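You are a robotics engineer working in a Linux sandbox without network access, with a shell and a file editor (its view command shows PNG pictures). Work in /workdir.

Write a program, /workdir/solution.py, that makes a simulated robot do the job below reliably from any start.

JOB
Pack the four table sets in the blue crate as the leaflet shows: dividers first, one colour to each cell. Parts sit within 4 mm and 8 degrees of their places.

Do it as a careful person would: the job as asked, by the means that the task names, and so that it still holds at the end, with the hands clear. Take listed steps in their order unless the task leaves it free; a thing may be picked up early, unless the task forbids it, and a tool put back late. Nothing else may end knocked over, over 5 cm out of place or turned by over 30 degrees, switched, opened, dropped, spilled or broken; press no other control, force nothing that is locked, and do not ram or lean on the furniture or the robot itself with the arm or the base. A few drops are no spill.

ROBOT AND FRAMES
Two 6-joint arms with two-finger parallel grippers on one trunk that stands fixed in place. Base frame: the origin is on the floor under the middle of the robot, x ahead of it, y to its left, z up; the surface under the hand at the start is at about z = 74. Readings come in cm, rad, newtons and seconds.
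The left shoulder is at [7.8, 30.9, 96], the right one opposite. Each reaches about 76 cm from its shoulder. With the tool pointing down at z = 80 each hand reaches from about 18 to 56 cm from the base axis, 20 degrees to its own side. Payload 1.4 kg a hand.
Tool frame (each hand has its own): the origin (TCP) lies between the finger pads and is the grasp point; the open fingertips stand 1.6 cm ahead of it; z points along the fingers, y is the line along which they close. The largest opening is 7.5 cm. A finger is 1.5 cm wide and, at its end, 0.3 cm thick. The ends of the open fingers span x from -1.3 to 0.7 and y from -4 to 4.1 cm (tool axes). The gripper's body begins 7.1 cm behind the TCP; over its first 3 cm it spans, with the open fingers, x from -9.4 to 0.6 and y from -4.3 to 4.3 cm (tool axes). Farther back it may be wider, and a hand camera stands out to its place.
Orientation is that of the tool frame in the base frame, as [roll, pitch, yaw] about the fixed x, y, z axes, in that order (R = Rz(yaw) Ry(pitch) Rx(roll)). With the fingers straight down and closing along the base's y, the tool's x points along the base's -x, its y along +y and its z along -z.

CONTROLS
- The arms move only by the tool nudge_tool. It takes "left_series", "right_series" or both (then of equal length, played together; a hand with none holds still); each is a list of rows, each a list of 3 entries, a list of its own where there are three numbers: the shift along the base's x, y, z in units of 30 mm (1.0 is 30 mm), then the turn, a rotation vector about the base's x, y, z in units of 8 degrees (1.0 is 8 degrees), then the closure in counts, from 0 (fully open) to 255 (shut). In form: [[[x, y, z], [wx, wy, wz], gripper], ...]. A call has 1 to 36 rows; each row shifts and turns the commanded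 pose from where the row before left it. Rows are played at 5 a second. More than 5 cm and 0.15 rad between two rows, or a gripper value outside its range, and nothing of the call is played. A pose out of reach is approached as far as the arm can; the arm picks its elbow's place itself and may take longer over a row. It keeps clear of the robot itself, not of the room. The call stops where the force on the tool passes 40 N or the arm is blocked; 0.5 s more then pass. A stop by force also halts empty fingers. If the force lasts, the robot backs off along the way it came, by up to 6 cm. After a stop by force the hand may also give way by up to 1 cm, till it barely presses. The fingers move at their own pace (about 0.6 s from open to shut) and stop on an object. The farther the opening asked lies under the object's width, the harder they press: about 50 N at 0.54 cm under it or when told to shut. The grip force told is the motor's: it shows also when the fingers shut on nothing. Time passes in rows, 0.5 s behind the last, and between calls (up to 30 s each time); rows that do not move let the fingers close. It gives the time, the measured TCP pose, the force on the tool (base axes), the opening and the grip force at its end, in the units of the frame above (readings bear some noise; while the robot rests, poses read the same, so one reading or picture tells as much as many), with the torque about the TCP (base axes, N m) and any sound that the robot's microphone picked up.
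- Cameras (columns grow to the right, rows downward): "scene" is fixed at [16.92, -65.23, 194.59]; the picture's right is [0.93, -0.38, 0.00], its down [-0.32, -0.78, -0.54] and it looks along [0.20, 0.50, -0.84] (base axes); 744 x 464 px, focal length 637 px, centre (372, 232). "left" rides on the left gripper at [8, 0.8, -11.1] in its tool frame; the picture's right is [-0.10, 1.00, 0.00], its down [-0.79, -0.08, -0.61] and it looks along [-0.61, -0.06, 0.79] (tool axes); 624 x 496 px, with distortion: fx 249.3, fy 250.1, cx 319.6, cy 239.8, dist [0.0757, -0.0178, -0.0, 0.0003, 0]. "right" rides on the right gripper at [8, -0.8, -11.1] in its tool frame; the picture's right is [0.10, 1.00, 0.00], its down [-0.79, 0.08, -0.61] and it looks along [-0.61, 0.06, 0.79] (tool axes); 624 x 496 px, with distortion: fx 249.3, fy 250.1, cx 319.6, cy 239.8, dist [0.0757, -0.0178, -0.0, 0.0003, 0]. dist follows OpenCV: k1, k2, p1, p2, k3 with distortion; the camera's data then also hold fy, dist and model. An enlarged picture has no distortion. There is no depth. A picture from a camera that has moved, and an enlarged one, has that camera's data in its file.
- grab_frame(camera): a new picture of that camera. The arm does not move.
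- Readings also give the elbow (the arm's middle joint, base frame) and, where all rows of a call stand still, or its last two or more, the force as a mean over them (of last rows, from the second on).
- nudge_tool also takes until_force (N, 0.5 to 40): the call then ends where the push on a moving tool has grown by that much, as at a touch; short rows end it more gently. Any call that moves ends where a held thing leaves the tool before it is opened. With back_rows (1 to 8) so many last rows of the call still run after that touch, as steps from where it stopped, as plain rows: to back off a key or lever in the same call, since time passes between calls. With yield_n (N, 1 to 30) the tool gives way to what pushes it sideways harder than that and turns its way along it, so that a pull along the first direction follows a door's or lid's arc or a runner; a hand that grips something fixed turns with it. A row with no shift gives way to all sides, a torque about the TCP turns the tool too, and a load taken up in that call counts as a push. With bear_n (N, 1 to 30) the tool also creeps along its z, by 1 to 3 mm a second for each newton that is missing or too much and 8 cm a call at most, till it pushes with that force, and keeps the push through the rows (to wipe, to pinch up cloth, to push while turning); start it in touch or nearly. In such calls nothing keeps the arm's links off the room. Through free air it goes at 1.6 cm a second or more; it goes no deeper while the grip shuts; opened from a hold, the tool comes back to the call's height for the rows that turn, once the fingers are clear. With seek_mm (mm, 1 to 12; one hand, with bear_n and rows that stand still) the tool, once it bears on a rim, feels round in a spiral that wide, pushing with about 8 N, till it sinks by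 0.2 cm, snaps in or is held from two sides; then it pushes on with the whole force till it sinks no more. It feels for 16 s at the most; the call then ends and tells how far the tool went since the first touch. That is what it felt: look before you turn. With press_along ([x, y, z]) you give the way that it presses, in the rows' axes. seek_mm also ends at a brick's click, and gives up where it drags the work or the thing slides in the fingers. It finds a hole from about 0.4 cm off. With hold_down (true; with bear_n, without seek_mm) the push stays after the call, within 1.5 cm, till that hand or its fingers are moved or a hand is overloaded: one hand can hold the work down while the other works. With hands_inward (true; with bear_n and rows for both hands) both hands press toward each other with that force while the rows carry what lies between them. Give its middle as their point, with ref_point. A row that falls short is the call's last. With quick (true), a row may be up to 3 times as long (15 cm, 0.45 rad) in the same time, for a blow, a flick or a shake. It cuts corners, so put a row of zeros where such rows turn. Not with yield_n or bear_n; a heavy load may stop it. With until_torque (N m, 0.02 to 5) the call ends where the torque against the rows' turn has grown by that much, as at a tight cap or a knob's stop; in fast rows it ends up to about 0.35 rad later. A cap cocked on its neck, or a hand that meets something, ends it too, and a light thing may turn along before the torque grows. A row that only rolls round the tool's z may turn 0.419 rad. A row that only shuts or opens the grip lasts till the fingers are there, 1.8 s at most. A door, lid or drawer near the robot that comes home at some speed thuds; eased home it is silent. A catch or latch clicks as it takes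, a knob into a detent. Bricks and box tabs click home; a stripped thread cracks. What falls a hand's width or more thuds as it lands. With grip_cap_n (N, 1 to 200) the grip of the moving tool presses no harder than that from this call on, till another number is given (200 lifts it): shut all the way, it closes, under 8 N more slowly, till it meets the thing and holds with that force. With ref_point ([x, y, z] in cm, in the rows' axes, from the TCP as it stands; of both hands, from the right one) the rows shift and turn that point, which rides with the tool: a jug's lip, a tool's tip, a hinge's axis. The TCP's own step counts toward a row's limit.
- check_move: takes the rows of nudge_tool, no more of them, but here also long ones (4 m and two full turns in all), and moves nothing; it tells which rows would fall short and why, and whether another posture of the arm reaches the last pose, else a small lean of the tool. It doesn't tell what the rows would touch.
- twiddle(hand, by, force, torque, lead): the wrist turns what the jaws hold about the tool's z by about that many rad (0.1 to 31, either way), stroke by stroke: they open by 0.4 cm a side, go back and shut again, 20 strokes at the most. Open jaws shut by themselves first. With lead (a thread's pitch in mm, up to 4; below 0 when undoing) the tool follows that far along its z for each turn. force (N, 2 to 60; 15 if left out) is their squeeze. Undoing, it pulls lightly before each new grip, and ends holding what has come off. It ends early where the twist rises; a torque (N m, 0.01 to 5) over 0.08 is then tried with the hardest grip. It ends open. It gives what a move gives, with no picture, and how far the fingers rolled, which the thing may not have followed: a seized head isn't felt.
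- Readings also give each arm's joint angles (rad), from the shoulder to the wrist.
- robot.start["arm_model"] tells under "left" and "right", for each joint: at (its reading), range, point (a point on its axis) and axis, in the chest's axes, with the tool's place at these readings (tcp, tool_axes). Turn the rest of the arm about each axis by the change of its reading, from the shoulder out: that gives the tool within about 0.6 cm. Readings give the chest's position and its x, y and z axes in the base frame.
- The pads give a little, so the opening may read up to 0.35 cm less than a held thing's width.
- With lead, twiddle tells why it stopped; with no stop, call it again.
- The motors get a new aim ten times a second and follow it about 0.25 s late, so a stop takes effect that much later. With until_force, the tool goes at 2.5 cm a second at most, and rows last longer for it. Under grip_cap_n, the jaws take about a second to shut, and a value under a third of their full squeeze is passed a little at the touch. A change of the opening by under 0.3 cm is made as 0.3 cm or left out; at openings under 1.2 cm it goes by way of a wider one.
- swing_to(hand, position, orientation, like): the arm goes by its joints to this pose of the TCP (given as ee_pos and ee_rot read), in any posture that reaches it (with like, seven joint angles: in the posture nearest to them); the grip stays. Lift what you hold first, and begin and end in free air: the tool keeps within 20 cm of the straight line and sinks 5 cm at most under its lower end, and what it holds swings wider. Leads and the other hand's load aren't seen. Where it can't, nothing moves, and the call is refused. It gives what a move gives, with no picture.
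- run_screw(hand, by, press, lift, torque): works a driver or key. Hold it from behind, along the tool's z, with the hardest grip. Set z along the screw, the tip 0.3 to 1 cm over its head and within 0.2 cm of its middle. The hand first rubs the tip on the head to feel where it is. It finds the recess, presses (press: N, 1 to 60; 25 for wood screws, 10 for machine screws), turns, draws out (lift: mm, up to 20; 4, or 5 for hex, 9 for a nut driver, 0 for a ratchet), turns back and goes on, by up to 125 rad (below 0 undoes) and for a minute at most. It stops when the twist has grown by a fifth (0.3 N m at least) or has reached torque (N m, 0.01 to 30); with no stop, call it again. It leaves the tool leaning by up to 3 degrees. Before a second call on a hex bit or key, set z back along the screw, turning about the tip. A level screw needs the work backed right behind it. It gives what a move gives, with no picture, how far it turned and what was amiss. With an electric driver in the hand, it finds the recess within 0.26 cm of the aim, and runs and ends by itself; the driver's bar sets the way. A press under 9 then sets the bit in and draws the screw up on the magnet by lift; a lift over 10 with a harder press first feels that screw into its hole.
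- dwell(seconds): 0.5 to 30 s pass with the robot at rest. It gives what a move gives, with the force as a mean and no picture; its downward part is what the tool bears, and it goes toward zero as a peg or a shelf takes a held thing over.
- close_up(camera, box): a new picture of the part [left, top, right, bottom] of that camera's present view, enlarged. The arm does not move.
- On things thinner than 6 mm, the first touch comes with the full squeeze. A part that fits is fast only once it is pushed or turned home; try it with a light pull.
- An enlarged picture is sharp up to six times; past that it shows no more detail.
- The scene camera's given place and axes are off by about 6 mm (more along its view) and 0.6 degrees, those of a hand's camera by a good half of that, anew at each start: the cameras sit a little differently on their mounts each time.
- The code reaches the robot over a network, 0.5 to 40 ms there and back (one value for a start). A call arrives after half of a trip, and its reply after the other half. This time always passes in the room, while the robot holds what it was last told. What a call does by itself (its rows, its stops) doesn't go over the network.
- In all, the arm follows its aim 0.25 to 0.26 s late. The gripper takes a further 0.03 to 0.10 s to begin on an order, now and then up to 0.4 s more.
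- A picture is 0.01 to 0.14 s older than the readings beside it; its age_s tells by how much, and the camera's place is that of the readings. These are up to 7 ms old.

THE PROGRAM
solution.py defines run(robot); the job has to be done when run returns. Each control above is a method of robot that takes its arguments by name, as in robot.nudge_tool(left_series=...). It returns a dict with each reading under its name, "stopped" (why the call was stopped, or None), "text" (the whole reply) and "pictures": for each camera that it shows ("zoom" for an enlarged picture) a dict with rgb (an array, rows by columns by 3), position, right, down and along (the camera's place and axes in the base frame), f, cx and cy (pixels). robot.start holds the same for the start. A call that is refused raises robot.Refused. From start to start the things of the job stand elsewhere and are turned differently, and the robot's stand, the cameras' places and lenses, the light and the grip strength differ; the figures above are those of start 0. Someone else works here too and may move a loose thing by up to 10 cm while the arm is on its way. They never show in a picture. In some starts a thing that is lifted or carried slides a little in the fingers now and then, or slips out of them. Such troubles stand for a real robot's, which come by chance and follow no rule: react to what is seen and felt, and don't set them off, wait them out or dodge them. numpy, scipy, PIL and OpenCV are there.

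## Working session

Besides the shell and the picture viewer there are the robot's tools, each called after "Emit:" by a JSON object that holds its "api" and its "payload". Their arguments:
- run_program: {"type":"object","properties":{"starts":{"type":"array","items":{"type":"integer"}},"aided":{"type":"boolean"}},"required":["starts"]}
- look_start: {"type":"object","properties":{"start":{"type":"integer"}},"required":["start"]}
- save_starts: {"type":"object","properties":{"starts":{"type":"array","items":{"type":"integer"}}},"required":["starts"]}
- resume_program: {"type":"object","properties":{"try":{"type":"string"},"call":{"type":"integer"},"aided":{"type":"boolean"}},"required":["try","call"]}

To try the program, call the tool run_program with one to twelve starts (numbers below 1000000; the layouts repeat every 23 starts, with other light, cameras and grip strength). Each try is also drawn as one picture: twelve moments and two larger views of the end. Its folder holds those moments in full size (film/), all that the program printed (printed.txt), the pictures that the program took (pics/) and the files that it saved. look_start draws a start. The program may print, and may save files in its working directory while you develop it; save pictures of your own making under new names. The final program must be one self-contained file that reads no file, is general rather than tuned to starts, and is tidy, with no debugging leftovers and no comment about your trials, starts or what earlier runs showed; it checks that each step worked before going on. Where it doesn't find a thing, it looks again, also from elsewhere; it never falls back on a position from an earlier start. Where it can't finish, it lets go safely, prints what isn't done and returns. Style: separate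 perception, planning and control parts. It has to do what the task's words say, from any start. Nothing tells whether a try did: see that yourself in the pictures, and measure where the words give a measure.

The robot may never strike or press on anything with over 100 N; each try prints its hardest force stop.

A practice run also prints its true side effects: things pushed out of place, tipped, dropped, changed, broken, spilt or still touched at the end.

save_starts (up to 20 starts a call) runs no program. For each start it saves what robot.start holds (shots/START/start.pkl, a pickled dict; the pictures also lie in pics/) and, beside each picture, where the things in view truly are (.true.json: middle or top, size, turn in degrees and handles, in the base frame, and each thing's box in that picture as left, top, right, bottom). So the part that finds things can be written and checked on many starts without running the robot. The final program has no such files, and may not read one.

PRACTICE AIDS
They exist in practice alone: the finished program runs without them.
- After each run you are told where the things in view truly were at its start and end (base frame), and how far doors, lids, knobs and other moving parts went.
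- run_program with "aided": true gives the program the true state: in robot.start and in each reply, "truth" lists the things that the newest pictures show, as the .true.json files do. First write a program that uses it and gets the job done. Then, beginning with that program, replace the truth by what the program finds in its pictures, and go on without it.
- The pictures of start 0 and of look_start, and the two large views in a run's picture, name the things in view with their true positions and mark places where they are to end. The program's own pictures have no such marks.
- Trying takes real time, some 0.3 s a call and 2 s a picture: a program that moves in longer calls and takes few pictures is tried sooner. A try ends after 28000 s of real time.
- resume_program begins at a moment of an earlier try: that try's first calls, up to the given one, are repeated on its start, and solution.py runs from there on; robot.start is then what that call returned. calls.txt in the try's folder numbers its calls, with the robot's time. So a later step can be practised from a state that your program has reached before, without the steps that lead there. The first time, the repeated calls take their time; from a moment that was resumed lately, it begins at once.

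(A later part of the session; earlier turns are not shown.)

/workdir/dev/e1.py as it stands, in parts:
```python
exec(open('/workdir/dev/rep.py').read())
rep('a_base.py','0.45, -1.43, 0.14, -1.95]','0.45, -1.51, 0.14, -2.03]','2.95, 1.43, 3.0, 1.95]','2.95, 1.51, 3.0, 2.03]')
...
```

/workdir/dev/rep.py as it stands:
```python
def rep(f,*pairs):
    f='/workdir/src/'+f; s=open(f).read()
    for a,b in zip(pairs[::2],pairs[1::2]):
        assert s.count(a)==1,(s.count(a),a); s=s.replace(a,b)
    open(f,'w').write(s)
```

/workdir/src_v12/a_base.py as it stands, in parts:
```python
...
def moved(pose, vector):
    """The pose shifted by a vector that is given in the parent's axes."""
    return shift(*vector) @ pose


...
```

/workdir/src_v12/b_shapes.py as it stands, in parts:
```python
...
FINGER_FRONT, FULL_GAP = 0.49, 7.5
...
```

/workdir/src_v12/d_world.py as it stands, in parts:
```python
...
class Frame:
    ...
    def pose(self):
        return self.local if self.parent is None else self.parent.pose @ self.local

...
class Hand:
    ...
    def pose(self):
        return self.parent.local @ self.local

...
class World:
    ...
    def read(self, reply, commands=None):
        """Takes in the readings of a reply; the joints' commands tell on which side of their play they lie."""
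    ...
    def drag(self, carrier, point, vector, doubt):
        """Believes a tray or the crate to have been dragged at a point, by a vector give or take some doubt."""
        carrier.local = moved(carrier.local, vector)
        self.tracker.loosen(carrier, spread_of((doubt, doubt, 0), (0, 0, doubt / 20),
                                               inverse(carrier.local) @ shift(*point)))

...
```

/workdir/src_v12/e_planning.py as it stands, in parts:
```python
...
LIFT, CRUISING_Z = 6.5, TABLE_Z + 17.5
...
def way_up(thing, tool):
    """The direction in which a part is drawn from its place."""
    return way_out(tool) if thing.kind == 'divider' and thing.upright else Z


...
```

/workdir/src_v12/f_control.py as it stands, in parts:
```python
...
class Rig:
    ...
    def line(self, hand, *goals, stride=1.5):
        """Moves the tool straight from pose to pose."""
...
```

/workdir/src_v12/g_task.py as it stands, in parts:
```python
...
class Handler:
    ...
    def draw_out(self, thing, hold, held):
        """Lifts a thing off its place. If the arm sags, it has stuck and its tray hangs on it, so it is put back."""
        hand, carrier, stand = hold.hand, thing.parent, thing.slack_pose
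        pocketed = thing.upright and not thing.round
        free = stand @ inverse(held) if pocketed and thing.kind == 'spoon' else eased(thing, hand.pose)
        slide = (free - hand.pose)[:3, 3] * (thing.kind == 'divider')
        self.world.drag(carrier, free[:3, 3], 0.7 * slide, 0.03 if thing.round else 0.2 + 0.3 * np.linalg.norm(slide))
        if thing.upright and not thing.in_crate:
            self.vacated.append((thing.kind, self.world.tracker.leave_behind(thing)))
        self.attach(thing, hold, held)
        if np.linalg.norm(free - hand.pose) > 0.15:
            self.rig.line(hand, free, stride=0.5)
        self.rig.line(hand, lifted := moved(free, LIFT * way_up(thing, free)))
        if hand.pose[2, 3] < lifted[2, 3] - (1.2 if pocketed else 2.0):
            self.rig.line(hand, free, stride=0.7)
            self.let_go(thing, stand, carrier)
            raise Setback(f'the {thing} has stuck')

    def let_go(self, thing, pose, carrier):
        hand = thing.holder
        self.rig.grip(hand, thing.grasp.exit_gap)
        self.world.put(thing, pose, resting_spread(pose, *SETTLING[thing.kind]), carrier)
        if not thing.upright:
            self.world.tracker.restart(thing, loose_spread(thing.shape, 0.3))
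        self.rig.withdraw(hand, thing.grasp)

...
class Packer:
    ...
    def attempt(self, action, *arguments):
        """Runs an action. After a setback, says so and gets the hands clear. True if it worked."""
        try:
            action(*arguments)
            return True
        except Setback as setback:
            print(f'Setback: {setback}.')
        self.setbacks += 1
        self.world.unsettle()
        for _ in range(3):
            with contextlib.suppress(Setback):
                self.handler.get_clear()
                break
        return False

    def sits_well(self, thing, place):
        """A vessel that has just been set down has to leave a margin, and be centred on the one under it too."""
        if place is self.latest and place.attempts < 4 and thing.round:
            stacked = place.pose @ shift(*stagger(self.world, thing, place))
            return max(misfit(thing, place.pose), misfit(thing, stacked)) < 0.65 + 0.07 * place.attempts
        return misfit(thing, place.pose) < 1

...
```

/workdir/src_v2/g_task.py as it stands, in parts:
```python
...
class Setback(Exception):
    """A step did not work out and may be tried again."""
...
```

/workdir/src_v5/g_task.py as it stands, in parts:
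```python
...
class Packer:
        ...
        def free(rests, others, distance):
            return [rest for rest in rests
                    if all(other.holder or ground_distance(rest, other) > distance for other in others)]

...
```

```bash
cd /workdir && grep -n "def read" -A 32 src/d_world.py; grep -n "class Hand" -A 75 src/d_world.py; grep -n "def drag" -A 16 src/d_world.py; cat dev/t64.py; ls runs/034_start256/ck* | tr '\n' ' '
```

```text
148:    def reading_for(self, pose):
149-        """The joint readings at which the tool truly has a pose."""
150-        q = joints_for(self.name, inverse(self.parent.local) @ pose)
151-        return q - self.excess(q - self.errors[0])
152-
153-    def head(self, tool, gap, fingers=FINGERS):
154-        """The two fingers, the palm and the camera for a pose of the tool, as (pose, shape) pairs."""
155-        return ([(tool @ shift(y=sign * gap / 2), shape) for sign, shape in fingers.items()]
156-                + [(tool, PALM), (tool, HAND_CAMERA[self.name])])
157-
158-    def bodies(self, q, gap, fingers=FINGERS):
159-        """The arm's head and its three links at the readings q."""
160-        *links, tool = (self.parent.local @ frame for frame in link_frames(self.name, q + self.excess(q)))
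161-        return self.head(tool, gap, fingers) + list(zip(links, ARM_LINKS))
162-
163-
164-class Tracker:
165-    MODEL_ERROR = spread_of(0.025, 0.002)
166-
167-    def __init__(self):
168-        self.blocks, self.covariance = {}, np.zeros((0, 0))
169-
170-    def restart(self, frame, spread):
171-        """Forgets what was known of a frame's errors."""
172-        if frame not in self.blocks:
173-            self.blocks[frame] = slice(len(self.covariance), len(self.covariance) + len(spread))
174-            self.covariance = np.pad(self.covariance, (0, len(spread)))
175-        self.covariance[self.blocks[frame]] = self.covariance[:, self.blocks[frame]] = 0
176-        self.loosen(frame, spread)
177-
178-    def loosen(self, frame, spread):
179-        self.covariance[self.blocks[frame], self.blocks[frame]] += spread
180-
--
282:    def read(self, reply, commands=None):
283-        """Takes in the readings of a reply; the joints' commands tell on which side of their play they lie."""
284-        for name, hand in self.hands.items():
285-            pose = shift(*reply[f'{name}_ee_pos'])
286-            pose[:3, :3] = Rotation.from_euler('xyz', reply[f'{name}_ee_rot']).as_matrix()
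287-            reading = np.delete(np.array(reply[f'{name}_joint angles'], float), 2)
288-            weights = np.repeat([1 / 0.01, 1 / 0.001], 3)
289-            rows = np.vstack([tool_jacobian(name, reading) * weights[:, None], np.eye(6) / 0.001])
290-            misfit = np.append(twist_between(tool_at(name, reading), pose) * weights, np.zeros(6))
291-            reading += np.linalg.lstsq(rows, misfit, rcond=None)[0]
292-            if commands:
293-                self.tracker.drift(hand, np.linalg.norm(reading - hand.reading))
294-                hand.play = np.clip((commands[hand] - reading) / (0.002, 0.01, 0.01, 0.008, 0.008, 0.008), -1, 1)
295-            hand.reading = reading
296-            hand.gap, hand.grip_force = reply[f'{name}_finger_gap'], reply[f'{name}_finger_force']
297-            hand.assume(hand.errors)
298-
299-    def put(self, thing, pose, spread, parent=None):
300-        """Believes a thing to be at a pose in the room from now on, and to move with a parent."""
301-        thing.parent, thing.local = parent, pose if parent is None else inverse(parent.pose) @ pose
302-        self.tracker.restart(thing, spread)
303-        if thing not in self.things:
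304-            self.things.append(thing)
305-
306-    def carrier_at(self, point):
307-        """What a thing that rests at a point moves with: the crate, or the tray on that side of it."""
308-        x, y, _ = apply(inverse(self.crate.pose), point)
309-        return self.crate if max(abs(x), abs(y)) < Crate.HALF else self.trays[int(y > 0)]
310-
311-    def drag(self, carrier, point, vector, doubt):
312-        """Believes a tray or the crate to have been dragged at a point, by a vector give or take some doubt."""
313-        carrier.local = moved(carrier.local, vector)
314-        self.tracker.loosen(carrier, spread_of((doubt, doubt, 0), (0, 0, doubt / 20),
97:class Hand:
98-    """The true tool. Each joint is off its reading by an offset, its gearing, sag, play and a slow drift.
99-
100-    The arm's footing, its parent, is off so that the TCP reads right in the middle posture."""
101-    USUAL = np.array([[0, 10, 0, 0, 0, 0], [0] * 6, [0, 1.2, 0, 5, 5, 0],
102-                      [-2.5, -1.3, -0.5, -0.5, -1, -1], [0] * 6]) / 1000
103-    DEVIATIONS = np.array([[10, 15, 15, 60, 30, 50], [5] * 6, [0, 2, 3, 8, 15, 0], [1] * 6, [2] * 6]) / 1000
104-    MIDDLE = np.array([0, 0.5, 1.6, 1.05, 1.57, 0])
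105-
106-    def __init__(self, name):
107-        self.name, self.errors, self.local = name, None, None
108-        self.reading, self.play, self.gap, self.grip_force = self.MIDDLE, np.zeros(6), FULL_GAP, 0.0
109-        self.assume(self.USUAL)
110-        lean = turn('y', -1 * DEG)
111-        self.parent = Frame(moved(lean, (tool_at(name, self.MIDDLE) - lean @ self.local)[:3, 3]))
112-
113-    @property
114-    def pose(self):
115-        return self.parent.local @ self.local
116-
117-    @property
118-    def empty(self):
119-        """Whether the fingers are shut on nothing."""
120-        return self.gap < 0.08
121-
122-    def causes(self, q):
123-        torques = gravity_torques(self.name, q) - (0, 9, 5, 0, 0, 0)
124-        return np.array([np.ones(6), q - self.MIDDLE, torques, self.play, np.ones(6)])
125-
126-    def excess(self, q):
127-        """How far the true joints lie beyond their readings."""
128-        return (self.errors * self.causes(q)).sum(axis=0)
129-
130-    @property
131-    def estimate(self):
132-        return self.errors
133-
134-    def assume(self, estimate):
135-        self.errors = estimate
136-        self.local = tool_at(self.name, self.reading + self.excess(self.reading))
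137-
138-    def correct(self, change):
139-        self.assume(self.errors + change.reshape(self.errors.shape))
140-
141-    def own_sensitivity(self):
142-        return np.tile(tool_jacobian(self.name, self.reading), len(self.errors)) * self.causes(self.reading).ravel()
143-
144-    def rates(self, point):
145-        """How a point that rides with the tool moves through the room for a turn of each joint."""
146-        return self.pose[:3, :3] @ adjoint(shift(*-point))[:3] @ tool_jacobian(self.name, self.reading)
147-
148-    def reading_for(self, pose):
149-        """The joint readings at which the tool truly has a pose."""
150-        q = joints_for(self.name, inverse(self.parent.local) @ pose)
151-        return q - self.excess(q - self.errors[0])
152-
153-    def head(self, tool, gap, fingers=FINGERS):
154-        """The two fingers, the palm and the camera for a pose of the tool, as (pose, shape) pairs."""
155-        return ([(tool @ shift(y=sign * gap / 2), shape) for sign, shape in fingers.items()]
156-                + [(tool, PALM), (tool, HAND_CAMERA[self.name])])
157-
158-    def bodies(self, q, gap, fingers=FINGERS):
159-        """The arm's head and its three links at the readings q."""
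160-        *links, tool = (self.parent.local @ frame for frame in link_frames(self.name, q + self.excess(q)))
161-        return self.head(tool, gap, fingers) + list(zip(links, ARM_LINKS))
162-
163-
164-class Tracker:
165-    MODEL_ERROR = spread_of(0.025, 0.002)
166-
167-    def __init__(self):
168-        self.blocks, self.covariance = {}, np.zeros((0, 0))
169-
170-    def restart(self, frame, spread):
171-        """Forgets what was known of a frame's errors."""
172-        if frame not in self.blocks:
311:    def drag(self, carrier, point, vector, doubt):
312-        """Believes a tray or the crate to have been dragged at a point, by a vector give or take some doubt."""
313-        carrier.local = moved(carrier.local, vector)
314-        self.tracker.loosen(carrier, spread_of((doubt, doubt, 0), (0, 0, doubt / 20),
315-                                               inverse(carrier.local) @ shift(*point)))
316-
317-    def unsettle(self):
318-        """Trusts what is known a little less, as is fitting after a surprise."""
319-        for hand in self.hands.values():
320-            self.tracker.loosen(hand, np.diag((Hand.DEVIATIONS.ravel() / 8) ** 2))
321-        for carrier, side in zip((*self.trays, self.crate), (-1, 1, 0)):
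322-            self.drag(carrier, self.crate.middle + 32 * side * Y, 0 * Z, 0.3)
323-
324-    def shake(self, point):
325-        """Doubts where the uncovered vessels stand that are near a point at which something has fallen."""
326-        vessels = [thing for thing in self.things if thing.round and not thing.holder]
327-        for thing in vessels:
import glob,re,numpy as np
np.set_printoptions(precision=1,suppress=True,linewidth=200)
V=lambda p,s:np.array([float(x) for x in re.search(p+r' \[(.*?)\]',s).group(1).split()])
rows=[]
for r in sorted(glob.glob('/workdir/runs/02[3-9]*')+glob.glob('/workdir/runs/03*')):
    L=open(r+'/log.txt').read().split('\n')
    for i,l in enumerate(L):
        m=re.search(r'PICK .(spo|div)\d+ (\w+) cost \S+ \[(.*?)\] off (\S+) tilt (\S+) lean (\S+)',l)
        if not m or float(m.group(3).split()[2])>76: continue
        j=i+1; gap=None
        while j<len(L) and 'PICK' not in L[j]:
            if 'grip 0 ->' in L[j]: gap=1
            elif gap and ' move ' in L[j] and V('move .',L[j])[2]>3:
                dq=V('dq',L[j]); rows.append((m.group(1),r[-12:],L[j].split()[0],m.group(5),m.group(6),V('miss',L[j]),dq,V('F',L[j]),np.hypot(dq[1]+dq[2]-dq[3],dq[4]),any('has stuck' in x for x in L[j:j+6]),any('thud' in x for x in L[j-2:j+2]))); break
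            j+=1
for k in('spo','div'):
    R=[x for x in rows if x[0]==k]; A=np.array([(x[5][2],x[7][2],x[8],abs(x[6]).max()) for x in R]); print(k,len(R)); print(np.percentile(A,[0,5,10,50,90,95,100],axis=0).T)
    for x in R:
        if x[5][2]<-4.5 or x[7][2]<=-8 or x[8]>28 or x[9] or x[10]: print('  ',*x[1:8],round(x[8]),*x[9:])
runs/034_start256/ck044.pkl runs/034_start256/ck129.pkl runs/034_start256/ck177.pkl runs/034_start256/ck201.pkl runs/034_start256/ck225.pkl runs/034_start256/ck250.pkl runs/034_start256/ck272.pkl runs/034_start256/ck302.pkl runs/034_start256/ck325.pkl runs/034_start256/ck350.pkl runs/034_start256/ck375.pkl runs/034_start256/ck399.pkl runs/034_start256/ck424.pkl runs/034_start256/ck447.pkl runs/034_start256/ck475.pkl runs/034_start256/ck537.pkl runs/034_start256/ck557.pkl runs/034_start256/ck567.pkl runs/034_start256/ck647.pkl runs/034_start256/ck677.pkl runs/034_start256/ck680.pkl runs/034_start256/ck691.pkl runs/034_start256/ck701.pkl runs/034_start256/ck711.pkl runs/034_start256/ck721.pkl runs/034_start256/ck731.pkl 
```

```bash
cd /workdir && cat src/z_dev.py; cat dev/build.sh; cat dev/ev.sh; cat dev/lg.sh; cat dev/x4.py; cat dev/t46.py | head -30
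```

```text
# ---- development hooks ----
import pickle as _pk, time as _tm, traceback as _tb
np.set_printoptions(precision=2, suppress=True, linewidth=200)
_F = None; _EV = []; _S = dict(n=0, t=0, truth={}, ids={}, agree={})
def _log(*a): print('%4d %6.1f' % (_S['n'], _S['t']), *a, file=_F, flush=True)
def _id(t): return _S['ids'].setdefault(t, len(_S['ids']))
def _nm(t): return '%s%s%d' % (t.colour[0], t.kind[:3], _id(t))
def _tw(a, b): return twist_between(a, b) * [10, 10, 10, 57.3, 57.3, 57.3]
class _Proxy:
    def __init__(s, r): s._r = r; s.start = r.start; s.Refused = r.Refused
    def __getattr__(s, name):
        def f(**k):
            r = getattr(s._r, name)(**k); _S['n'] += 1; _S['t'] = r.get('time', _S['t'])
            if not r.get('pictures'): _S['truth'] = {}
            elif r.get('truth'):
                T = r['truth']; T = T.get('things') if isinstance(T, dict) else T
                _S['truth'].update({(x['name'], tuple(x['centre'])): x for x in T if 'centre' in x})
            W = ('sound', 'heard', 'thud', 'click', 'out of reach', 'stop')
            if r.get('stopped') or any(w in r['text'] for w in W[:-1]): _log('TEXT', r['stopped'], [l for l in r['text'].split('\n') if any(w in l for w in W)])
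            return r
        return f
def _wrap(cls, name):
    def deco(f):
        orig = getattr(cls, name); setattr(cls, name, lambda *a, **k: f(orig, *a, **k))
    return deco
@_wrap(World, 'read')
def _(o, w, reply, commands=None): o(w, reply, commands); _S['reply'] = reply
@_wrap(World, 'view')
def _(o, w, camera, picture):
    v = o(w, camera, picture); v.n = _S['n']; _S['k'] = v.k = _S.get('k', -1) + 1; return v
def _dump(name, w, views, extra=None):
    _pk.dump((w, [(v.k, v.n, v.camera, v.pose, v.robot) for v in views], extra), open(name, 'wb'))
@_wrap(World, 'observe')
def _(o, w, views, t, *a):
    if t is w.crate: _dump('w%03d.pkl' % _S['n'], w, views, (_S.get('focus'), list(_S['truth'].values())))
    return o(w, views, t, *a)
@_wrap(World, 'discover')
def _(o, w, views, *a): _dump('d%03d.pkl' % _S['n'], w, views, a); return o(w, views, *a)
def _truth_rel(w, t):
    T = list(_S['truth'].values())
    for x in T:
        if x['name'] == 'blue crate': _S['crate'] = shift(*x['centre'][:2], 74) @ turn('z', (x['yaw'] + 90) * DEG)
    if 'crate' not in _S: return ''
    est = apply(inverse(w.crate.pose) @ t.pose, t.shape.middle)
    c = [(apply(inverse(_S['crate']), x['centre']), x) for x in T if x['name'].startswith(t.colour) and x['name'].endswith(t.kind)]
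    c = [e for e in c if np.linalg.norm(e[0] - est) < 6]
    return 'true-est %s tilt %s/%.0f' % (((c[0][0] - est) * 10).round(1), c[0][1]['tilt'], tilt_of(t.pose) / DEG) if c else ''
@_wrap(Scout, 'look')
def _(o, p, cams, f=None, *a, **k):
    w = p.world; before = f and f.local; c0 = w.crate.pose
    views, res = o(p, cams, f, *a, **k); s = ''
    for v in views:
        s += ' ' + v.camera[0] + ':' + ','.join('%d/%d' % w.agreement([v], t) for t in (w.crate, f) if t)
        im = cv2.resize(np.clip(v.rgb[:, :, ::-1] * 1.3, 0, 255).astype(np.uint8), None, fx=1.5, fy=1.5, interpolation=cv2.INTER_CUBIC)
        for t in w.things:
            pose = inverse(v.pose) @ t.pose
            if not v.contains(apply(pose, t.shape.cloud[::10])).any(): continue
            u = (v.project(apply(pose, visible_outline(v, t, pose, w.blockers(v, t, pose)).points)) + .5) * 1.5 - .5
            for q in u: cv2.circle(im, (int(q[0] * 16), int(q[1] * 16)), 10, (255, 0, 255), -1, cv2.LINE_AA, 4)
        cv2.putText(im, str(v.n), (5, 20), 0, .7, (0, 255, 255), 2); cv2.imwrite('ov%03d.jpg' % v.n, im)
    ends = ''
    if f and f.kind == 'divider' and (f.holder or f.in_crate): ends = (apply(inverse(w.crate.pose) @ f.pose, [12.7 * X, -12.7 * X]) - (0, 0, 4.6)).ravel().round(2)
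    _log('look', res, s, *(('| d', _tw(before, f.local).round(1), _truth_rel(w, f), ends) if f else ()))
    return views, res
@_wrap(Rig, 'follow')
def _(o, rig, h, path, *a, **k):
    q0 = h.reading.copy(); o(rig, h, path, *a, **k); _EV.append(('follow', _S['n'], h.name, q0, path[-1], rig.drives[h].command, h.reading.copy(), rig.drives[h].heading.copy()))
    a, b, c = (tool_at(h.name, q) for q in (q0, path[-1], h.reading))
    _log('  move', h.name[0], (b - a)[:3, 3], 'miss', ((c - b)[:3, 3] * 10).round(1), 'dq', ((h.reading - path[-1]) * 1000).round().astype(int), 'F', np.round(_S['reply'][h.name + '_force']).astype(int), h.gap)
@_wrap(Rig, 'grip')
def _(o, rig, h, gap): o(rig, h, gap); _log('  grip', round(gap, 2), '->', h.gap, h.grip_force)
@_wrap(Handler, 'pick')
def _(o, p, t, hold):
    _S['focus'] = t; _log('PICK', _nm(t), hold.hand.name, 'cost %.1f' % hold.cost, t.pose[:3, 3], 'off %.1f tilt %.0f lean %.0f elbow %.2f' % (hold.grasp.holding[0, 3], 180 - tilt_of(hold.grasp.holding) / DEG, math.asin(hold.tool[2, 1]) / DEG, hold.hand.reading_for(hold.tool)[2])); return o(p, t, hold)
@_wrap(Handler, 'put_down')
def _(o, p, t, goal, hold):
    _log('PUT', _nm(t), goal.local[:3, 3], 'cost %.1f elbow %.2f' % (hold.cost, hold.hand.reading_for(hold.tool)[2])); r = o(p, t, goal, hold)
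    _log('PLACED', _nm(t), ((t.pose - goal.pose)[:3, 3] * 10).round(1), 'tilt %.1f misfit %.2f' % (tilt_of(t.local) / DEG, misfit(t, goal.pose)), 'stag', (10 * stagger(p.world, t, goal))[:2].round(1), _truth_rel(p.world, t)); return r
@_wrap(Scout, 'discover')
def _(o, p, r, wanted, *a):
    old = list(p.world.things); o(p, r, wanted, *a); _log('FOUND', len(p.world.things), *['%s %s' % (_nm(t), t.pose[:3, 3].round(1)) + (' ' + _truth_rel(p.world, t) if len(old) > 12 else '') for t in p.world.things if t not in old], 'MISSING', dict(p.world.missing(wanted)))
@_wrap(World, 'reconsider')
def _(o, w, v, t):
    c, l = t.conviction, t.local; o(w, v, t)
    if c != t.conviction: _log('  FLIP?', v.camera, '%.1f -> %.1f' % (c, t.conviction), 'FLIPPED' * (l is not t.local))
@_wrap(Setback, '__init__')
def _(o, e, *a):
    o(e, *a); _log('SETBACK', *a); _S['sb'] = _S.get('sb', 0) + 1
    if _S['sb'] > _MAXSB: raise RuntimeError('too many setbacks')
_MAXSB = 12
@_wrap(Packer, 'stand_back')
def _(o, p):
    o(p); _log('FINAL', *['%s%s:%.2f/%d' % (q.colour[0], q.kind[:3], min([misfit(t, q.pose) for t in p.world.of_kind(q.kind, q.colour)] + [99]), q.attempts) for q in p.places])
@_wrap(Scout, 'look_over')
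def _(o, p):
    b = {t: t.local for t in p.world.things}; o(p); _log('FINAL look_over moved', *['%s:%.1f' % (_nm(t), 10 * np.linalg.norm(apply(t.local, t.shape.middle) - apply(l, t.shape.middle))) for t, l in b.items() if t.kind in ('cup', 'spoon')])
@_wrap(Packer, 'fill_one')
def _(o, p, *a, **k):
    if sum(q.attempts for q in p.places) > 4 + _MAXSB + sum(q.attempts > 0 for q in p.places): raise RuntimeError('too many redos')
    r, p.rig.robot = p.rig.robot, None; _pk.dump((p, _S['ids']), open('ck%03d.pkl' % _S['n'], 'wb')); p.rig.robot = r
    return o(p, *a, **k)
class _U(_pk.Unpickler):
    def find_class(s, m, n): return globals()[n] if n in globals() and not m.startswith(('numpy', 'scipy', 'coll')) else super().find_class(m, n)
@_wrap(Packer, '__init__')
def _(o, p, robot):
    if robot.start['time'] == 0: return o(p, robot)
    name = open('/workdir/dev/resume.txt').read().split(); q, _S['ids'] = _U(open('/workdir/runs/%s/ck%03d.pkl' % (name[0], int(name[1])), 'rb')).load()
    vars(p).update(vars(q)); p.rig.robot = robot; _S['n'] = int(name[1]); _S['resumed'] = True
@_wrap(Packer, 'get_bearings')
def _(o, p): _S.get('resumed') or o(p)
_run = run
def run(robot):
    global _F; _F = open('log.txt', 'w'); t0 = _tm.time()
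    import sys, types
    if __name__ not in sys.modules or vars(sys.modules[__name__]) is not globals():
        m = sys.modules[__name__] = types.ModuleType(__name__); vars(m).update(globals())
    try: _run(_Proxy(robot))
    except Exception: _log(_tb.format_exc()); print(_tb.format_exc()[-400:])
    finally: _pk.dump((None, _EV), open('events.pkl', 'wb')); print('real %.0f s cpu %.0f' % (_tm.time() - t0, _tm.process_time()))
cd /workdir; if [ "$1" = final ]; then cat src/[a-y]_*.py > solution.py; else cat src/[a-z]_*.py $1 > solution.py; fi; python3 -c "import solution"; wc -l solution.py
for r in "$@"; do echo "== $r"; grep -v "^    " /workdir/runs/$r/log.txt | grep -E "PICK|PLACED|SETBACK|FOUND|TEXT|FINAL|DIPPED|^[A-Za-z]*Error" | sed -E 's/ +/ /g; s/\[ /[/g; s/ \]/]/g; s/\.([] ])/\1/g; s/true-est/te/; s/(FOUND [0-9]+).*MISSING/\1/; s/(PICK [a-z0-9]+ .)[a-z]+ cost ([0-9.]+) \[[^]]*\]/\1 c\2/; s/ (off|tilt|lean|elbow|misfit) / \1/g' | cut -d' ' -f2,4- | cut -c1-230 | awk '/PICK|DIPPED/{printf "%s | ",$0; next}{print}'; done
awk -v a=$2 -v b=$3 '$1>=a&&$1<=b' /workdir/runs/$1/log.txt | sed -E 's/ +/ /g; s/\[ /[/g; s/ \]/]/g; s/\.([] ])/\1/g; s/ dq \[[^]]*\]//; s/look True/L/; s/true-est/te/' | cut -d' ' -f2,4- | grep -v -E "move . \[-?0(\.[0-2][0-9]?)? -?0(\.[0-2][0-9]?)? -?0(\.[01][0-9]?)?\]" | cut -c1-${4:-190}
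_MAXSB = 12
_CNT = Counter()
_DROPS = {('dish', 2), ('bowl', 2), ('cup', 2), ('spoon', 3)}
@_wrap(Handler, 'draw_out')
def _(o, p, t, hold, held):
    o(p, t, hold, held); _CNT[t.kind] += 1
    if (t.kind, _CNT[t.kind]) in _DROPS:
        h = hold.hand; _log('TEXT DROPPING', _nm(t))
        p.rig.grip(h, min(FULL_GAP, h.gap + (1.0 if t.kind != 'dish' else 1.6))); p.rig.call('dwell', seconds=0.6); p.rig.grip(h, 0)
        raise Setback('the held thing left the tool')
exec(open('/workdir/dev/rp.py').read())
def ck(run,n):
    p,ids=_U(open(f'/workdir/runs/{run}/ck{n:03d}.pkl','rb')).load()
    for t in p.world.things: t.shape=SHAPES.get(t.kind) or DIVIDERS[t.colour]
    return p
if __name__=='__main__':
    p=ck(sys.argv[1],int(sys.argv[2])); w=p.world
    print('crate',w.crate.pose[:3,3])
    for t in w.things: print(t,t.pose[:3,3],round(tilt_of(t.pose)/DEG,1),end='; ')
    for col in ('yellow','red'):
        t=w.of_kind('divider',col)[0]; print('\n',col,t.pose.round(2),t.upright)
        R=Router(w,t); h=w.hands['right']; n=0;res=[]
        for g in R.grasps:
            for spin in R.spins:
                tool=t.slack_pose@spin@g.closing
                way=(LIFT*way_up(t,tool),g.standoff*way_out(tool,g))
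                c=posture_cost(h,tool,way)
                if c<math.inf:
                    b=h.bodies(h.reading_for(tool),g.entry_gap)
                    res.append((c+g.take_cost,c,g.holding[0,3],180-tilt_of(g.holding)/DEG,math.asin(tool[2,1])/DEG,R.surroundings.clearance(b[:2],1.0),R.surroundings.clearance(b[2:]),R.setting(h,g,p.places[0]).cost))
        res.sort()
        print(len(res)); print(np.array(res[:12]))
```

```bash
cd /workdir && python3 dev/t64.py; sh dev/lg.sh 034_start256 537 570 170
```

```text
spo 248
[[-34.4  -2.7  -2.1   0.1   3.8   5.    9.4]
 [-11.   -5.   -5.   -4.   -3.   -3.   -2. ]
 [  0.    1.4   2.2   8.2  21.1  29.6  88.3]
 [  1.    3.    3.7   8.   16.   19.   58. ]]
   /023_start47 665 33 -3 [0.6 0.9 7.7] [ -2.  -8. -16.  23.  -1.  -4.] [ 0. -2. -4.] 47 False False
   /023_start47 697 43 -3 [3.9 0.8 9. ] [ -5.  -6. -22.  20.   4.  -5.] [ 0. -2. -4.] 48 False False
   025_start149 665 33 0 [-2.9 -4.3  1.2] [ -4. -22.  33. -19.   7.  -1.] [-1.  0. -4.] 31 False False
   025_start149 725 52 -3 [-0.9  0.9  4.3] [  0.  -3. -13.  22.  -1.  -6.] [-3.  2. -5.] 38 False False
   025_start159 634 43 -3 [-1.9  1.  -5.6] [ 1.  4. 12. -6. -2.  2.] [-1.  0. -5.] 22 False False
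   029_start197 793 43 -3 [ 1.1 -0.1  0.2] [ -2.  20. -44.  41.  -3.   0.] [-1.  0. -5.] 65 False False
   033_start232 569 43 -3 [ 0.2 -0.5  2.7] [ -2.   4. -19.  19.  -2.   5.] [-1. -1. -4.] 34 False False
   033_start234 717 52 -3 [-1.2  0.8  3.6] [ 0. -5. -7. 18. -5. -2.] [-2.  1. -5.] 30 False False
   033_start241 550 70 -3 [0.3 0.  5.9] [  0.  -6. -13.  19.  -2.  -6.] [-2.  2. -4.] 38 False False
   033_start241 642 33 0 [0.  1.2 5.2] [ -2.  -3. -15.  15.   2.   1.] [-1.  2. -4.] 33 False False
   033_start246 569 62 -3 [ -8.    8.6 -34.4] [  1.  35.  21.  29.   8. -22.] [ -1.  -1. -11.] 28 True False
   033_start246 586 70 -3 [ -8.4   9.3 -32.3] [ -2.  29.  13.  58. -10. -24.] [ 0.  0. -9.] 19 True False
   033_start246 636 52 -3 [ -7.5   6.5 -24.8] [ -1.  24.  24.  11. -16. -39.] [-1.  0. -9.] 40 True False
   033_start250 660 52 -3 [-0.5  0.1  0.6] [  1.   5. -17.  21.   2.  -3.] [-2.  1. -4.] 33 False False
   034_start256 551 6 -3 [  1.4  -7.5 -12.2] [  2.  23.  15. -38.  45.   5.] [  1.   0. -10.] 88 True False
   034_start260 621 62 -2 [1.7 1.9 2.7] [ -4.   0. -13.  18.   0.  -5.] [ 4. -3. -3.] 31 False False
div 100
[[-13.8  -4.7  -3.1  -0.4   4.5   9.6  16.8]
 [ -9.   -5.   -5.   -4.   -2.   -1.    1. ]
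 [  0.    3.    4.1  13.4  34.   50.3 279. ]
 [  2.    4.    4.9  11.   27.2  40.3 318. ]]
   /023_start96 53 45 -12 [-3.4 -0.7 -4.7] [-1.  3. 10.  3. -1.  1.] [ 9.  0. -2.] 10 False False
   024_start123 55 22 -0 [-1.3 -0.1 -2.8] [  0. -15.  40. -27.   0.   3.] [-14.   1.  -2.] 52 False False
   029_start196 55 35 -5 [  5.6  -0.9 -13.8] [ -3. -19.  93. -91.   0.   0.] [-2.  0.  1.] 165 True False
   030_start214 145 45 -15 [1.4 0.  8.2] [ -1.  -9. -11.   9.  -2.   2.] [-1.  0. -4.] 29 False False
   030_start218 103 35 16 [ -3.5  -1.3 -12.9] [  3.  13.  18. -11.  -3.   0.] [-5.  1. -2.] 42 True False
   030_start218 146 8 32 [-2.1  1.1 -5.2] [ 0.  5.  3.  5. -3. -1.] [-1.  2. -4.] 4 False False
   030_start225 106 35 -5 [-0.8 -0.4 -0.4] [ -1.  13. -23.  24.   0.  -2.] [-1.  1. -4.] 34 False False
   030_start227 56 45 -7 [-1.1 -0.3  1.9] [ -1. -22.  37. -21.  -1.  -1.] [-3.  0. -4.] 36 False False
   033_start234 62 45 -9 [-0.5 -1.  -0.9] [ -2. -10.  23. -21.  -1.   9.] [13.  0. -2.] 34 False False
   033_start234 133 35 -15 [ 0.5 -1.9 16.1] [  -3. -146.  237. -124.    1.    4.] [14. -2.  0.] 215 False False
   033_start240 62 35 -13 [-1.8 -4.6 -7.9] [ -3.  -3.  31. -18.  20.  -1.] [-14.   1.  -2.] 50 False False
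   033_start240 106 22 -20 [-1.7  1.2  3.2] [   2. -113.  217. -115.   -1.    3.] [ 3. -1. -2.] 219 False False
   033_start241 131 35 16 [-15.8   7.3  -8.7] [  -2. -151.  318. -112.    1.    5.] [-31.  11.  -9.] 279 False False
   033_start244 132 35 -13 [ 4.7 -2.8 16. ] [ -3. -27.  -4.  -4.   9.   3.] [-3. -1. -2.] 28 False False
   033_start246 121 45 -15 [1.1 0.2 8.3] [  1.  -9. -15.  14.   2.  -2.] [-1.  0. -3.] 38 False False
   034_start258 125 35 -13 [ 0.4 -1.9 -2.2] [  1.  -7.  19. -18.  16.  11.] [ 6. -1. -3.] 34 False False
   034_start261 54 22 0 [-0.7 -0.1 -2.9] [  0.  -3.  18. -16.  -1.  -1.] [-2.  1. -4.] 31 False False
537 L l:33/33,57/60 r:72/72,59/70 | d [0.2 -0.1 -0.1 -0.3 2.1 1.1] 
537 PLACED gspo17 [0.2 0.1 -0.1] tilt 2.2 misfit 0.66 stag [0 0] 
538 move l [-19.9 15.07 8.87] miss [-2.1 -0.9 0.9] F [3 2 1] 7.51
538 PICK wspo12 right cost 0.0 [38.55 -36.74 74.45] off 0.3 tilt 6 lean -3 elbow 1.85
539 L s:0/0,61/82 | d [-0.9 -0.5 -0.1 -0 -0.6 0.6] 
541 move r [-8.15 -17.05 -31.55] miss [0.8 -0.5 0.6] F [1 1 2] 4.0
542 L r:0/0,49/73 | d [0 0.2 0 0 0.8 -0.4] 
543 move r [-0.61 -0.06 -6.29] miss [-0.2 -0.6 0.8] F [0 1 3] 4.0
545 L r:0/0,60/81 s:0/0,48/60 | d [0.8 0.8 0.1 -0.1 -0.8 0.9] 
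547 move r [-0.16 0.04 -0.42] miss [0.4 -0.1 1.4] F [-1 1 2] 4.0
549 grip 0 -> 0.92 60.2
551 move r [-0.11 0.05 6.57] miss [1.4 -7.5 -12.2] F [1 0 -10] 0.92
552 move r [-0.13 0.76 -5.25] miss [-1.7 -4 22.9] F [3 -1 18] 0.92
553 grip 3.6 -> 3.62 0.0
554 move r [0.34 0.25 7.19] miss [-0.8 -1.5 0.8] F [0 -2 -4] 3.62
554 SETBACK the white spoon has stuck
557 PICK wspo12 right cost 0.0 [38.51 -36.75 74.45] off 0.3 tilt 6 lean -3 elbow 1.85
558 look False s:0/0,13/82 | d [0 0 0 0 0 0] 
560 move r [0.24 0.23 -3.1] miss [0.5 0.1 0.7] F [0 0 2] 4.01
561 look False r:0/0,15/64 | d [0 0 0 0 0 0] 
564 look False s:0/0,12/82 l:64/65,0/0 r:0/0,19/64 | d [0 0 0 0 0 0] 
564 SETBACK the white spoon is not where it was
568 move l [-9.73 21.97 1.2] miss [-0.3 -0.5 -0.5] F [3 2 3] 7.51
569 move r [-5.84 -1.15 8.16] miss [-0.1 0.1 -1.2] F [5 -2 3] 7.51
570 look None r:0/0
```

```bash
cd /workdir && sh dev/lg.sh 033_start246 556 660 150 | grep -v "^[0-9]* L " | head -70
```

```text
556 PLACED wcup2 [-0.8 0.8 0.3] tilt 1.0 misfit 0.35 stag [0.7 -0.4] 
557 move r [-14.3 -10.56 13.14] miss [0.8 -0.4 -0.1] F [5 1 5] 7.5
557 PICK wspo12 left cost 0.0 [46.28 -18.12 74.47] off 0.3 tilt 62 lean -3 elbow 1.17
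558 look None s:0/0,0/0 | d [0 0 0 0 0 0] 
560 move l [-13.22 -38.51 3.95] miss [-0 -1 1.6] F [-11 9 1] 4.0
562 move l [0.06 0.42 -6.28] miss [2.3 -0.5 3.4] F [1 0 3] 4.0
565 move l [-0.16 -0.48 0.55] miss [0.1 0.1 0] F [1 -1 2] 4.0
566 move l [-0.22 0.2 -1.43] miss [0.2 -0.4 1] F [-1 2 3] 4.0
567 grip 0 -> 0.94 59.6
569 move l [0.17 0.06 6.48] miss [-8 8.6 -34.4] F [-1 -1 -11] 0.92
570 move l [0.97 -0.8 -3.03] miss [-5.4 4.3 0.2] F [-1 4 6] 0.92
571 grip 3.6 -> 3.62 0.0
572 move l [0.35 0.44 7.18] miss [-1.1 -1 2.2] F [0 -2 -4] 3.62
572 SETBACK the white spoon has stuck
575 PICK gspo16 left cost 0.4 [40.44 -18.98 74.45] off 0.3 tilt 70 lean -3 elbow 1.55
578 move l [-5.37 -1.95 -1.04] miss [-0 -1.6 4.1] F [7 -6 -2] 4.02
580 move l [-0.33 0.46 -6.52] miss [1 -0.1 1.1] F [-1 1 3] 4.02
583 move l [-0.05 0.05 -0.31] miss [-0 0.1 0.5] F [-1 2 4] 4.02
584 grip 0 -> 0.9 60.2
585 move l [-0.23 0.89 -0.06] miss [2.8 0.2 0.4] F [2 -3 4] 0.88
586 move l [-0.01 0.25 6.47] miss [-8.4 9.3 -32.3] F [0 0 -9] 0.88
587 move l [0.84 -1.05 -3.17] miss [-6.1 -0.1 1.1] F [-7 10 8] 0.88
588 grip 3.6 -> 3.58 0.0
589 move l [0.12 0.98 7.14] miss [-1.4 0.5 1] F [-2 0 -4] 3.58
589 SETBACK the green spoon has stuck
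593 move r [-24.16 -35.91 -15.49] miss [-0.2 -0.7 -0] F [2 -4 3] 7.5
593 PICK wspo6 left cost 0.0 [34.51 -18.48 74.1] off 0.3 tilt 43 lean -3 elbow 1.33
596 move l [-5.05 -0.91 -0.93] miss [0.4 1.8 -1.5] F [-7 10 -2] 3.98
598 move l [-1.33 0.25 -6.58] miss [0.5 -0.6 1.2] F [1 1 3] 3.98
601 move l [-0.08 0.48 -0.28] miss [-0.8 1.9 -1.3] F [-2 2 1] 3.98
603 grip 0 -> 0.92 60.1
604 move l [-0.04 0.59 -0.1] miss [2.1 1.4 0.3] F [6 -7 -3] 0.92
605 move l [0.13 0.05 6.54] miss [-1.8 0.8 -0.8] F [-2 0 -4] 0.92
605 PUT wspo6 [-11.05 11.05 0.4] cost 1.4 elbow 2.26
606 move l [8.37 53.26 -0.14] miss [-0.5 0.4 -0.7] F [0 -1 4] 0.92
607 move r [25.48 60.42 -2.47] miss [-1.6 -0.8 -0.7] F [-9 -5 -2] 7.5
610 move l [0.06 0.23 -2.9] miss [-0.3 -1.2 -0.3] F [-7 -2 1] 0.92
614 move l [0.37 0.15 0.21] miss [-0.1 -0.3 -0] F [-1 0 0] 0.92
615 move l [-0.52 -0.04 -1.75] miss [2.8 1 2.7] F [-4 1 2] 0.92
616 move l [-0.1 -0.03 -2.41] miss [0 -0.1 1.2] F [0 0 4] 0.92
619 grip 3.6 -> 3.62 0.0
620 move l [-0.02 0.23 7.17] miss [-0.2 -1.9 -0.7] F [1 -2 -4] 3.62
622 PLACED wspo6 [-0 -0.2 0] tilt 1.7 misfit 0.43 stag [0 0] 
623 move r [-5.52 -22.23 19.91] miss [2.6 -0.3 1.8] F [6 0 4] 7.5
623 PICK wspo12 left cost 0.0 [45.64 -18.13 74.33] off 0.3 tilt 52 lean -3 elbow 1.10
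626 move l [3.86 -55.18 -0.5] miss [0.2 -0.4 1.2] F [-10 10 -1] 4.02
628 move l [-0.55 0.23 -6.09] miss [1.1 -0.1 1.5] F [2 1 3] 4.02
631 move l [0.02 -1.23 1.07] miss [-0.4 -0.1 -0.6] F [2 0 2] 4.02
632 move l [-0.21 0.2 -1.41] miss [0.5 -0.9 3] F [-1 1 4] 4.02
633 move l [-0.05 0.05 -0.31] miss [-0 0 -0.4] F [0 1 4] 4.02
634 grip 0 -> 0.88 60.1
635 move l [-0.13 1.13 -0.15] miss [1.9 -0.3 1.9] F [9 -9 -4] 0.86
636 move l [0.01 0.22 6.38] miss [-7.5 6.5 -24.8] F [-1 0 -9] 0.84
637 move l [0.73 -0.72 -4] miss [-7.3 2 1.1] F [-2 4 7] 0.84
638 grip 3.6 -> 3.54 0.1
639 move l [-0.12 1.52 7.01] miss [-2.1 0.3 1.6] F [-2 0 -5] 3.54
639 SETBACK the white spoon has stuck
642 PICK gspo14 left cost 2.3 [51.46 -18.09 74.48] off 0.3 tilt 70 lean -3 elbow 0.81
645 move l [7.56 -2.7 -0.47] miss [0.8 -0.8 5.3] F [-8 5 2] 4.04
647 move l [-1.37 0.72 -6.85] miss [-2 -1.7 -3.1] F [3 0 3] 4.04
650 move l [-0.15 -0.19 0.31] miss [0.5 -0.1 0.1] F [0 0 2] 4.04
651 move l [-0.03 0.02 -0.21] miss [-0.5 -0.3 -2.5] F [-5 5 2] 4.04
652 grip 0 -> 0.76 60.0
653 move l [-0.16 -0.47 0.01] miss [1.9 0.4 -1.8] F [-12 10 2] 0.76
654 move l [-0.17 0 6.67] miss [0.5 0.5 2.4] F [1 0 -4] 0.76
654 PUT gspo14 [11.05 11.05 0.4] cost 4.3 elbow 1.06
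655 move l [15.8 54.84 -0.48] miss [-0.6 0.3 -2.3] F [-1 0 3] 0.76
656 move r [15.54 19.54 -17.82] miss [0.8 -0.6 -0.1] F [-10 -4 -1] 7.5
659 move l [0.54 0.27 -2.72] miss [-0.9 -1.8 -3.5] F [-2 0 2] 0.76
```

```bash
cd /workdir && cat > dev/e.py <<'EOF'
exec(open('/workdir/dev/rep.py').read())
rep('d_world.py',
"""        self.reading, self.play, self.gap, self.grip_force = self.MIDDLE, np.zeros(6), FULL_GAP, 0.0
""",
"""        self.reading, self.play = self.MIDDLE, np.zeros(6)
        self.gap, self.grip_force, self.burden = FULL_GAP, 0.0, 0.0
""",
"""            hand.reading = reading
""",
"""            hand.reading, hand.burden = reading, -reply[f'{name}_force'][2]
""")
rep('g_task.py',
"""        \"\"\"Lifts a thing off its place. If the arm sags, it has stuck and its tray hangs on it, so it is put back.\"\"\"
""",
"""        \"\"\"Lifts a thing off its place. If the arm sags, it has stuck and its tray hangs on it, so it is put back.

        If it won't go all the way back, it has come free meanwhile.\"\"\"
""",
"""        self.rig.line(hand, lifted := moved(free, LIFT * way_up(thing, free)))
        if hand.pose[2, 3] < lifted[2, 3] - (1.2 if pocketed else 2.0):
            self.rig.line(hand, free, stride=0.7)
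            self.let_go(thing, stand, carrier)
            raise Setback(f'the {thing} has stuck')
""",
"""        for _ in range(3):
            self.rig.line(hand, lifted := moved(free, LIFT * way_up(thing, free)))
            usual_sag = 2.0 if not pocketed else 0.5 if thing.kind == 'spoon' and hand.burden > 7.5 else 1.2
            if hand.pose[2, 3] > lifted[2, 3] - usual_sag:
                return
            self.world.drag(carrier, free[:3, 3], 0 * Z, 0.5)
            self.rig.line(hand, free, stride=0.7)
            if hand.pose[2, 3] < free[2, 3] + 0.7:
                self.let_go(thing, stand, carrier)
                break
        raise Setback(f'the {thing} has stuck')
""")
EOF
python3 dev/e.py; sh dev/build.sh; cat dev/rp.py; cat dev/t44.py; sed -n 1,40p dev/t6.py; nproc
```

```text
2815 solution.py
exec(open('/workdir/dev/h.py').read())
class _U(pickle.Unpickler):
    def find_class(s,m,n):
        return globals()[n] if n in globals() and not m.startswith(('numpy','scipy','coll')) else super().find_class(m,n)
def load(run,name):
    run='/workdir/runs/'+run
    w,vs,extra=_U(open(f'{run}/{name}.pkl','rb')).load()
    for t in w.things: t.shape=SHAPES.get(t.kind) or DIVIDERS[t.colour]
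    for t in w.things: vars(t).setdefault('conviction',math.inf)
    vars(w).setdefault('mishaps',[])
    files=sorted(glob.glob(run+'/pics/*zoom.png'),key=lambda f:int(f.split('/')[-1].split('_')[0])); V=[]
    for k,n,cam,pose,robot in vs:
        v=View(cam,loadpic(files[k]),pose,robot); v.n=n; V.append(v)
    return w,V,extra
def overlay(w,view,k=1,gain=1.3,extra=[]):
    it=[]
    for t,P,c in [(t,t.pose,(255,0,255)) for t in w.things]+[(t,P,(0,255,255)) for t,P in extra]:
        pose=inverse(view.pose)@P
        o=visible_outline(view,t,pose,w.blockers(view,t,pose)); it.append((apply(pose,o.points),c,''))
    im=draw(view,it,k,gain); cv2.putText(im,str(getattr(view,'n','')),(5,20),0,.7,(0,255,255),2); return im
def CUP(wall,rim=(2.75,5.65)): SHAPES['cup']=Vessel(wall,rim)
# plans for re-picking dishes in their cells, and for unstacking
src=open('/workdir/dev/t6.py').read(); exec(src[:src.index("if __name__")])
for s in map(int,sys.argv[1:]):
    w=truth_world(s); p=packer(w); out=''
    for step in p.steps:
        for g in step:
            t=p.unpacked(g.kind,g.colour)[0]; p.handler.vacated.append((t.kind,Frame(t.pose))); w.put(t,g.pose,spread_of(.1,.01),w.crate)
        if g.kind=='dish':
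            for g in step:
                c=Router(w,p.occupant(g)).best_route(g,p.rests_for('dish'))
                out+=' XXX' if not c.take else ' %s%.1f+%.1f%s%s'%(c.take.hand.name[0],c.take.cost,c.put.cost,gs(c.take),'' if c.stop is g else '>')
    out+=' | cups'
    for g in p.steps[4]:
        c=Router(w,p.occupant(g)).to_any(p.free_spots()); out+=' %.1f'%c.cost
    print(s,out,flush=True)
exec(open('/workdir/dev/h.py').read())
def truth_world(s):
    st=pickle.load(open(f'/workdir/shots/{s}/start.pkl','rb')); w=World(st)
    for t in json.load(open(f'/workdir/shots/{s}/pics/000_scene.true.json'))['things']:
        k,c,T=truth_pose(t); w.put(Thing(k,c),T,spread_of(.1,.01))
    w.crate=w.things[0]
    y=w.of_kind('divider','yellow')[0].pose@turn('z',90*DEG)
    if y[0,0]<0: y=y@turn('z',math.pi)
    for k,c,T in [('bowl',c,y@shift(a,b)) for c,a,b in(('white',-22,9.5),('green',-9.8,9.5),('green',-22,-2.3),('white',-9.8,-2.3))]+[('spoon',c,y@shift(a,-12.8)) for c,a in(('white',-23.85),('green',-18.25),('white',-12.65),('green',-7.05))]+[('cup','green',shift(*(a*w.of_kind('cup','white')[0].pose[:3,3]+(1-a)*w.of_kind('cup','white')[1].pose[:3,3]))) for a in(1/3,2/3)]:
        if all(np.linalg.norm(t.pose[:3,3]-T[:3,3])>5 for t in w.of_kind(k,c)): w.put(Thing(k,c),T,spread_of(.1,.01))
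    return w
def gs(h): return '(o%.0f t%.0f l%.0f e%.2f)'%(h.grasp.holding[0,3],180-tilt_of(h.grasp.holding)/DEG,abs(math.asin(h.tool[2,1]))/DEG,h.hand.reading_for(h.tool)[2])
def packer(w):
    p=Packer.__new__(Packer); p.world=w; p.steps=leaflet_steps(w.crate); p.latest=None; p.handler=Handler(w,None,None); return p
if __name__=='__main__':
  for s in map(int,sys.argv[2:]):
    w=truth_world(s); t0=time.time(); out=''; p=packer(w)
    while (pl:=p.open_places()):
        t,g,_=p.choose(pl); o=' '+t.kind[0]
        if t.kind[:3] in sys.argv[1]:
          for rests in (p.rests_for(t.kind),[]):
            c=Router(w,t).best_route(g,rests)
            if not c.take: o+='XXXX'; break
            o+='%s%.1f'%(c.take.hand.name[0].upper(),c.take.cost+c.put.cost)+'H'*(c.put.hand is not c.take.hand)
            if t.kind=='divider': o+=gs(c.take)+gs(c.put)*(c.put.hand is not c.take.hand)
            elif t.kind=='spoon': o+='e'*(c.take.grasp.entry_gap>5)
            elif t.kind=='cup': o+='t%.0f'%(180-tilt_of(c.take.grasp.holding)/DEG)
            if c.stop is g: break
            w.put(t,c.stop.pose,spread_of(.1,.01),c.stop.parent); o+='>'
          out+=o
        if t.parent is None: p.handler.vacated.append((t.kind,Frame(t.pose)))
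        w.put(t,g.pose,spread_of(.1,.01),w.crate)
    print(s,w.crate.pose[:2,3].round().astype(int),out,'%.0fs'%(time.time()-t0),flush=True)
2
```

```bash
cd /workdir && ls dev/t4*.py dev/t5*.py; grep -l "spoon" dev/t4*.py dev/t5*.py dev/t6*.py; grep -n "ATTITUDES" -B1 -A6 src/d_world.py | head -60; grep -n "class Thing" -A 50 src/d_world.py
```

```text
dev/t4.py
dev/t40.py
dev/t41.py
dev/t42.py
dev/t43.py
dev/t44.py
dev/t45.py
dev/t46.py
dev/t47.py
dev/t48.py
dev/t49.py
dev/t5.py
dev/t50.py
dev/t51.py
dev/t52.py
dev/t53.py
dev/t54.py
dev/t55.py
dev/t56.py
dev/t57.py
dev/t58.py
dev/t58b.py
dev/t59.py
dev/t4.py
dev/t42.py
dev/t5.py
dev/t50.py
dev/t51.py
dev/t6.py
493-        thing = Thing(kind, colour)
494:        for pose in LooseSearch(views, thing, self.things, centre).candidates(ATTITUDES[kind]):
495-            for size in (0.3, 0.15, 0.15):
496-                spread = loose_spread(thing.shape, size)
497-                support, pose = self.support(views, thing, pose, 9 * spread, spread)
498-            yield Find(support - 0.15, kind, colour, pose, True)
499-
500-    def discover(self, views, wanted, centre=None):
--
554-# How a part that has fallen tends to lie, and the turns after which it looks nearly the same.
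555:ATTITUDES = {'divider': [turn('x', 90 * DEG)], 'spoon': [turn('y', 86 * DEG), turn('y', -90 * DEG)],
556-             **{kind: [turn('x', angle * DEG) for angle in (0, 15, side)]
557-                for kind, side in (('dish', 30), ('bowl', 50), ('cup', 86))}}
558-REVERSALS = {'divider': shift(z=4.2) @ turn('x', math.pi), 'spoon': turn('z', math.pi)}
559-SPIN_DOUBT = {'crate': 0.03, 'divider': 0.03, 'spoon': 0.1, 'dish': 0.002, 'bowl': 0.002, 'cup': 0.002}
560-# A spoon stands square on the width of its handle, and leans against its pocket only toward its back or its hollow.
561-TIP_DOUBT = {'crate': 0.001, 'divider': 0.03, 'spoon': (0.003, 0.05), 'dish': 0.003, 'bowl': 0.003, 'cup': 0.003}
31:class Thing(Frame):
32-    def __init__(self, kind, colour, shape=None):
33-        super().__init__()
34-        self.kind, self.colour = kind, colour
35-        self.shape = shape or SHAPES.get(kind) or DIVIDERS[colour]
36-        self.round = isinstance(self.shape, Vessel)
37-        self.painted = self.round and colour == 'white'
38-        self.grasp, self.conviction = None, math.inf
39-
40-    @property
41-    def holder(self):
42-        return self.parent if isinstance(self.parent, Hand) else None
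43-
44-    @property
45-    def in_crate(self):
46-        return isinstance(self.parent, Thing)
47-
48-    @property
49-    def upright(self):
50-        return tilt_of(self.pose) < 12 * DEG
51-
52-    @property
53-    def middle(self):
54-        return apply(self.pose, self.shape.middle)
55-
56-    @property
57-    def slack_pose(self):
58-        """The pose in which to take it. A spoon must be plumb to leave its pocket, and level to leave the table."""
59-        pose = self.pose
60-        if self.kind != 'spoon' or self.holder:
61-            return pose
62-        if not self.upright:
63-            return pose @ turn('z', math.atan(pose[2, 1] / pose[2, 0]) if abs(pose[2, 0]) > 0.85 else 0)
64-        return plumb(pose, apply(pose, 1.5 * Z) - 1.5 * Z)
65-
66-    def outline(self, eye):
67-        """The edges by which it is told. The rim of a held cup lies in the hand's shadow, and is not enough."""
68-        outline = self.shape.outline(eye)
69-        return joined([outline, self.shape.silhouette(eye)]) if self.kind == 'cup' and self.holder else outline
70-
71-    @property
72-    def foreshortened(self):
73-        """A held spoon points away from the hand's camera, which can hardly tell how far down it hangs."""
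74-        return self.kind == 'spoon' and bool(self.holder)
75-
76-    def model_error(self, eye):
77-        """How far a sighting from some place may be off."""
78-        depth = np.append(0.015 * self.foreshortened * (self.shape.middle - eye), 0 * Z)
79-        return Tracker.MODEL_ERROR + np.outer(depth, depth)
80-
81-    def __str__(self):
```

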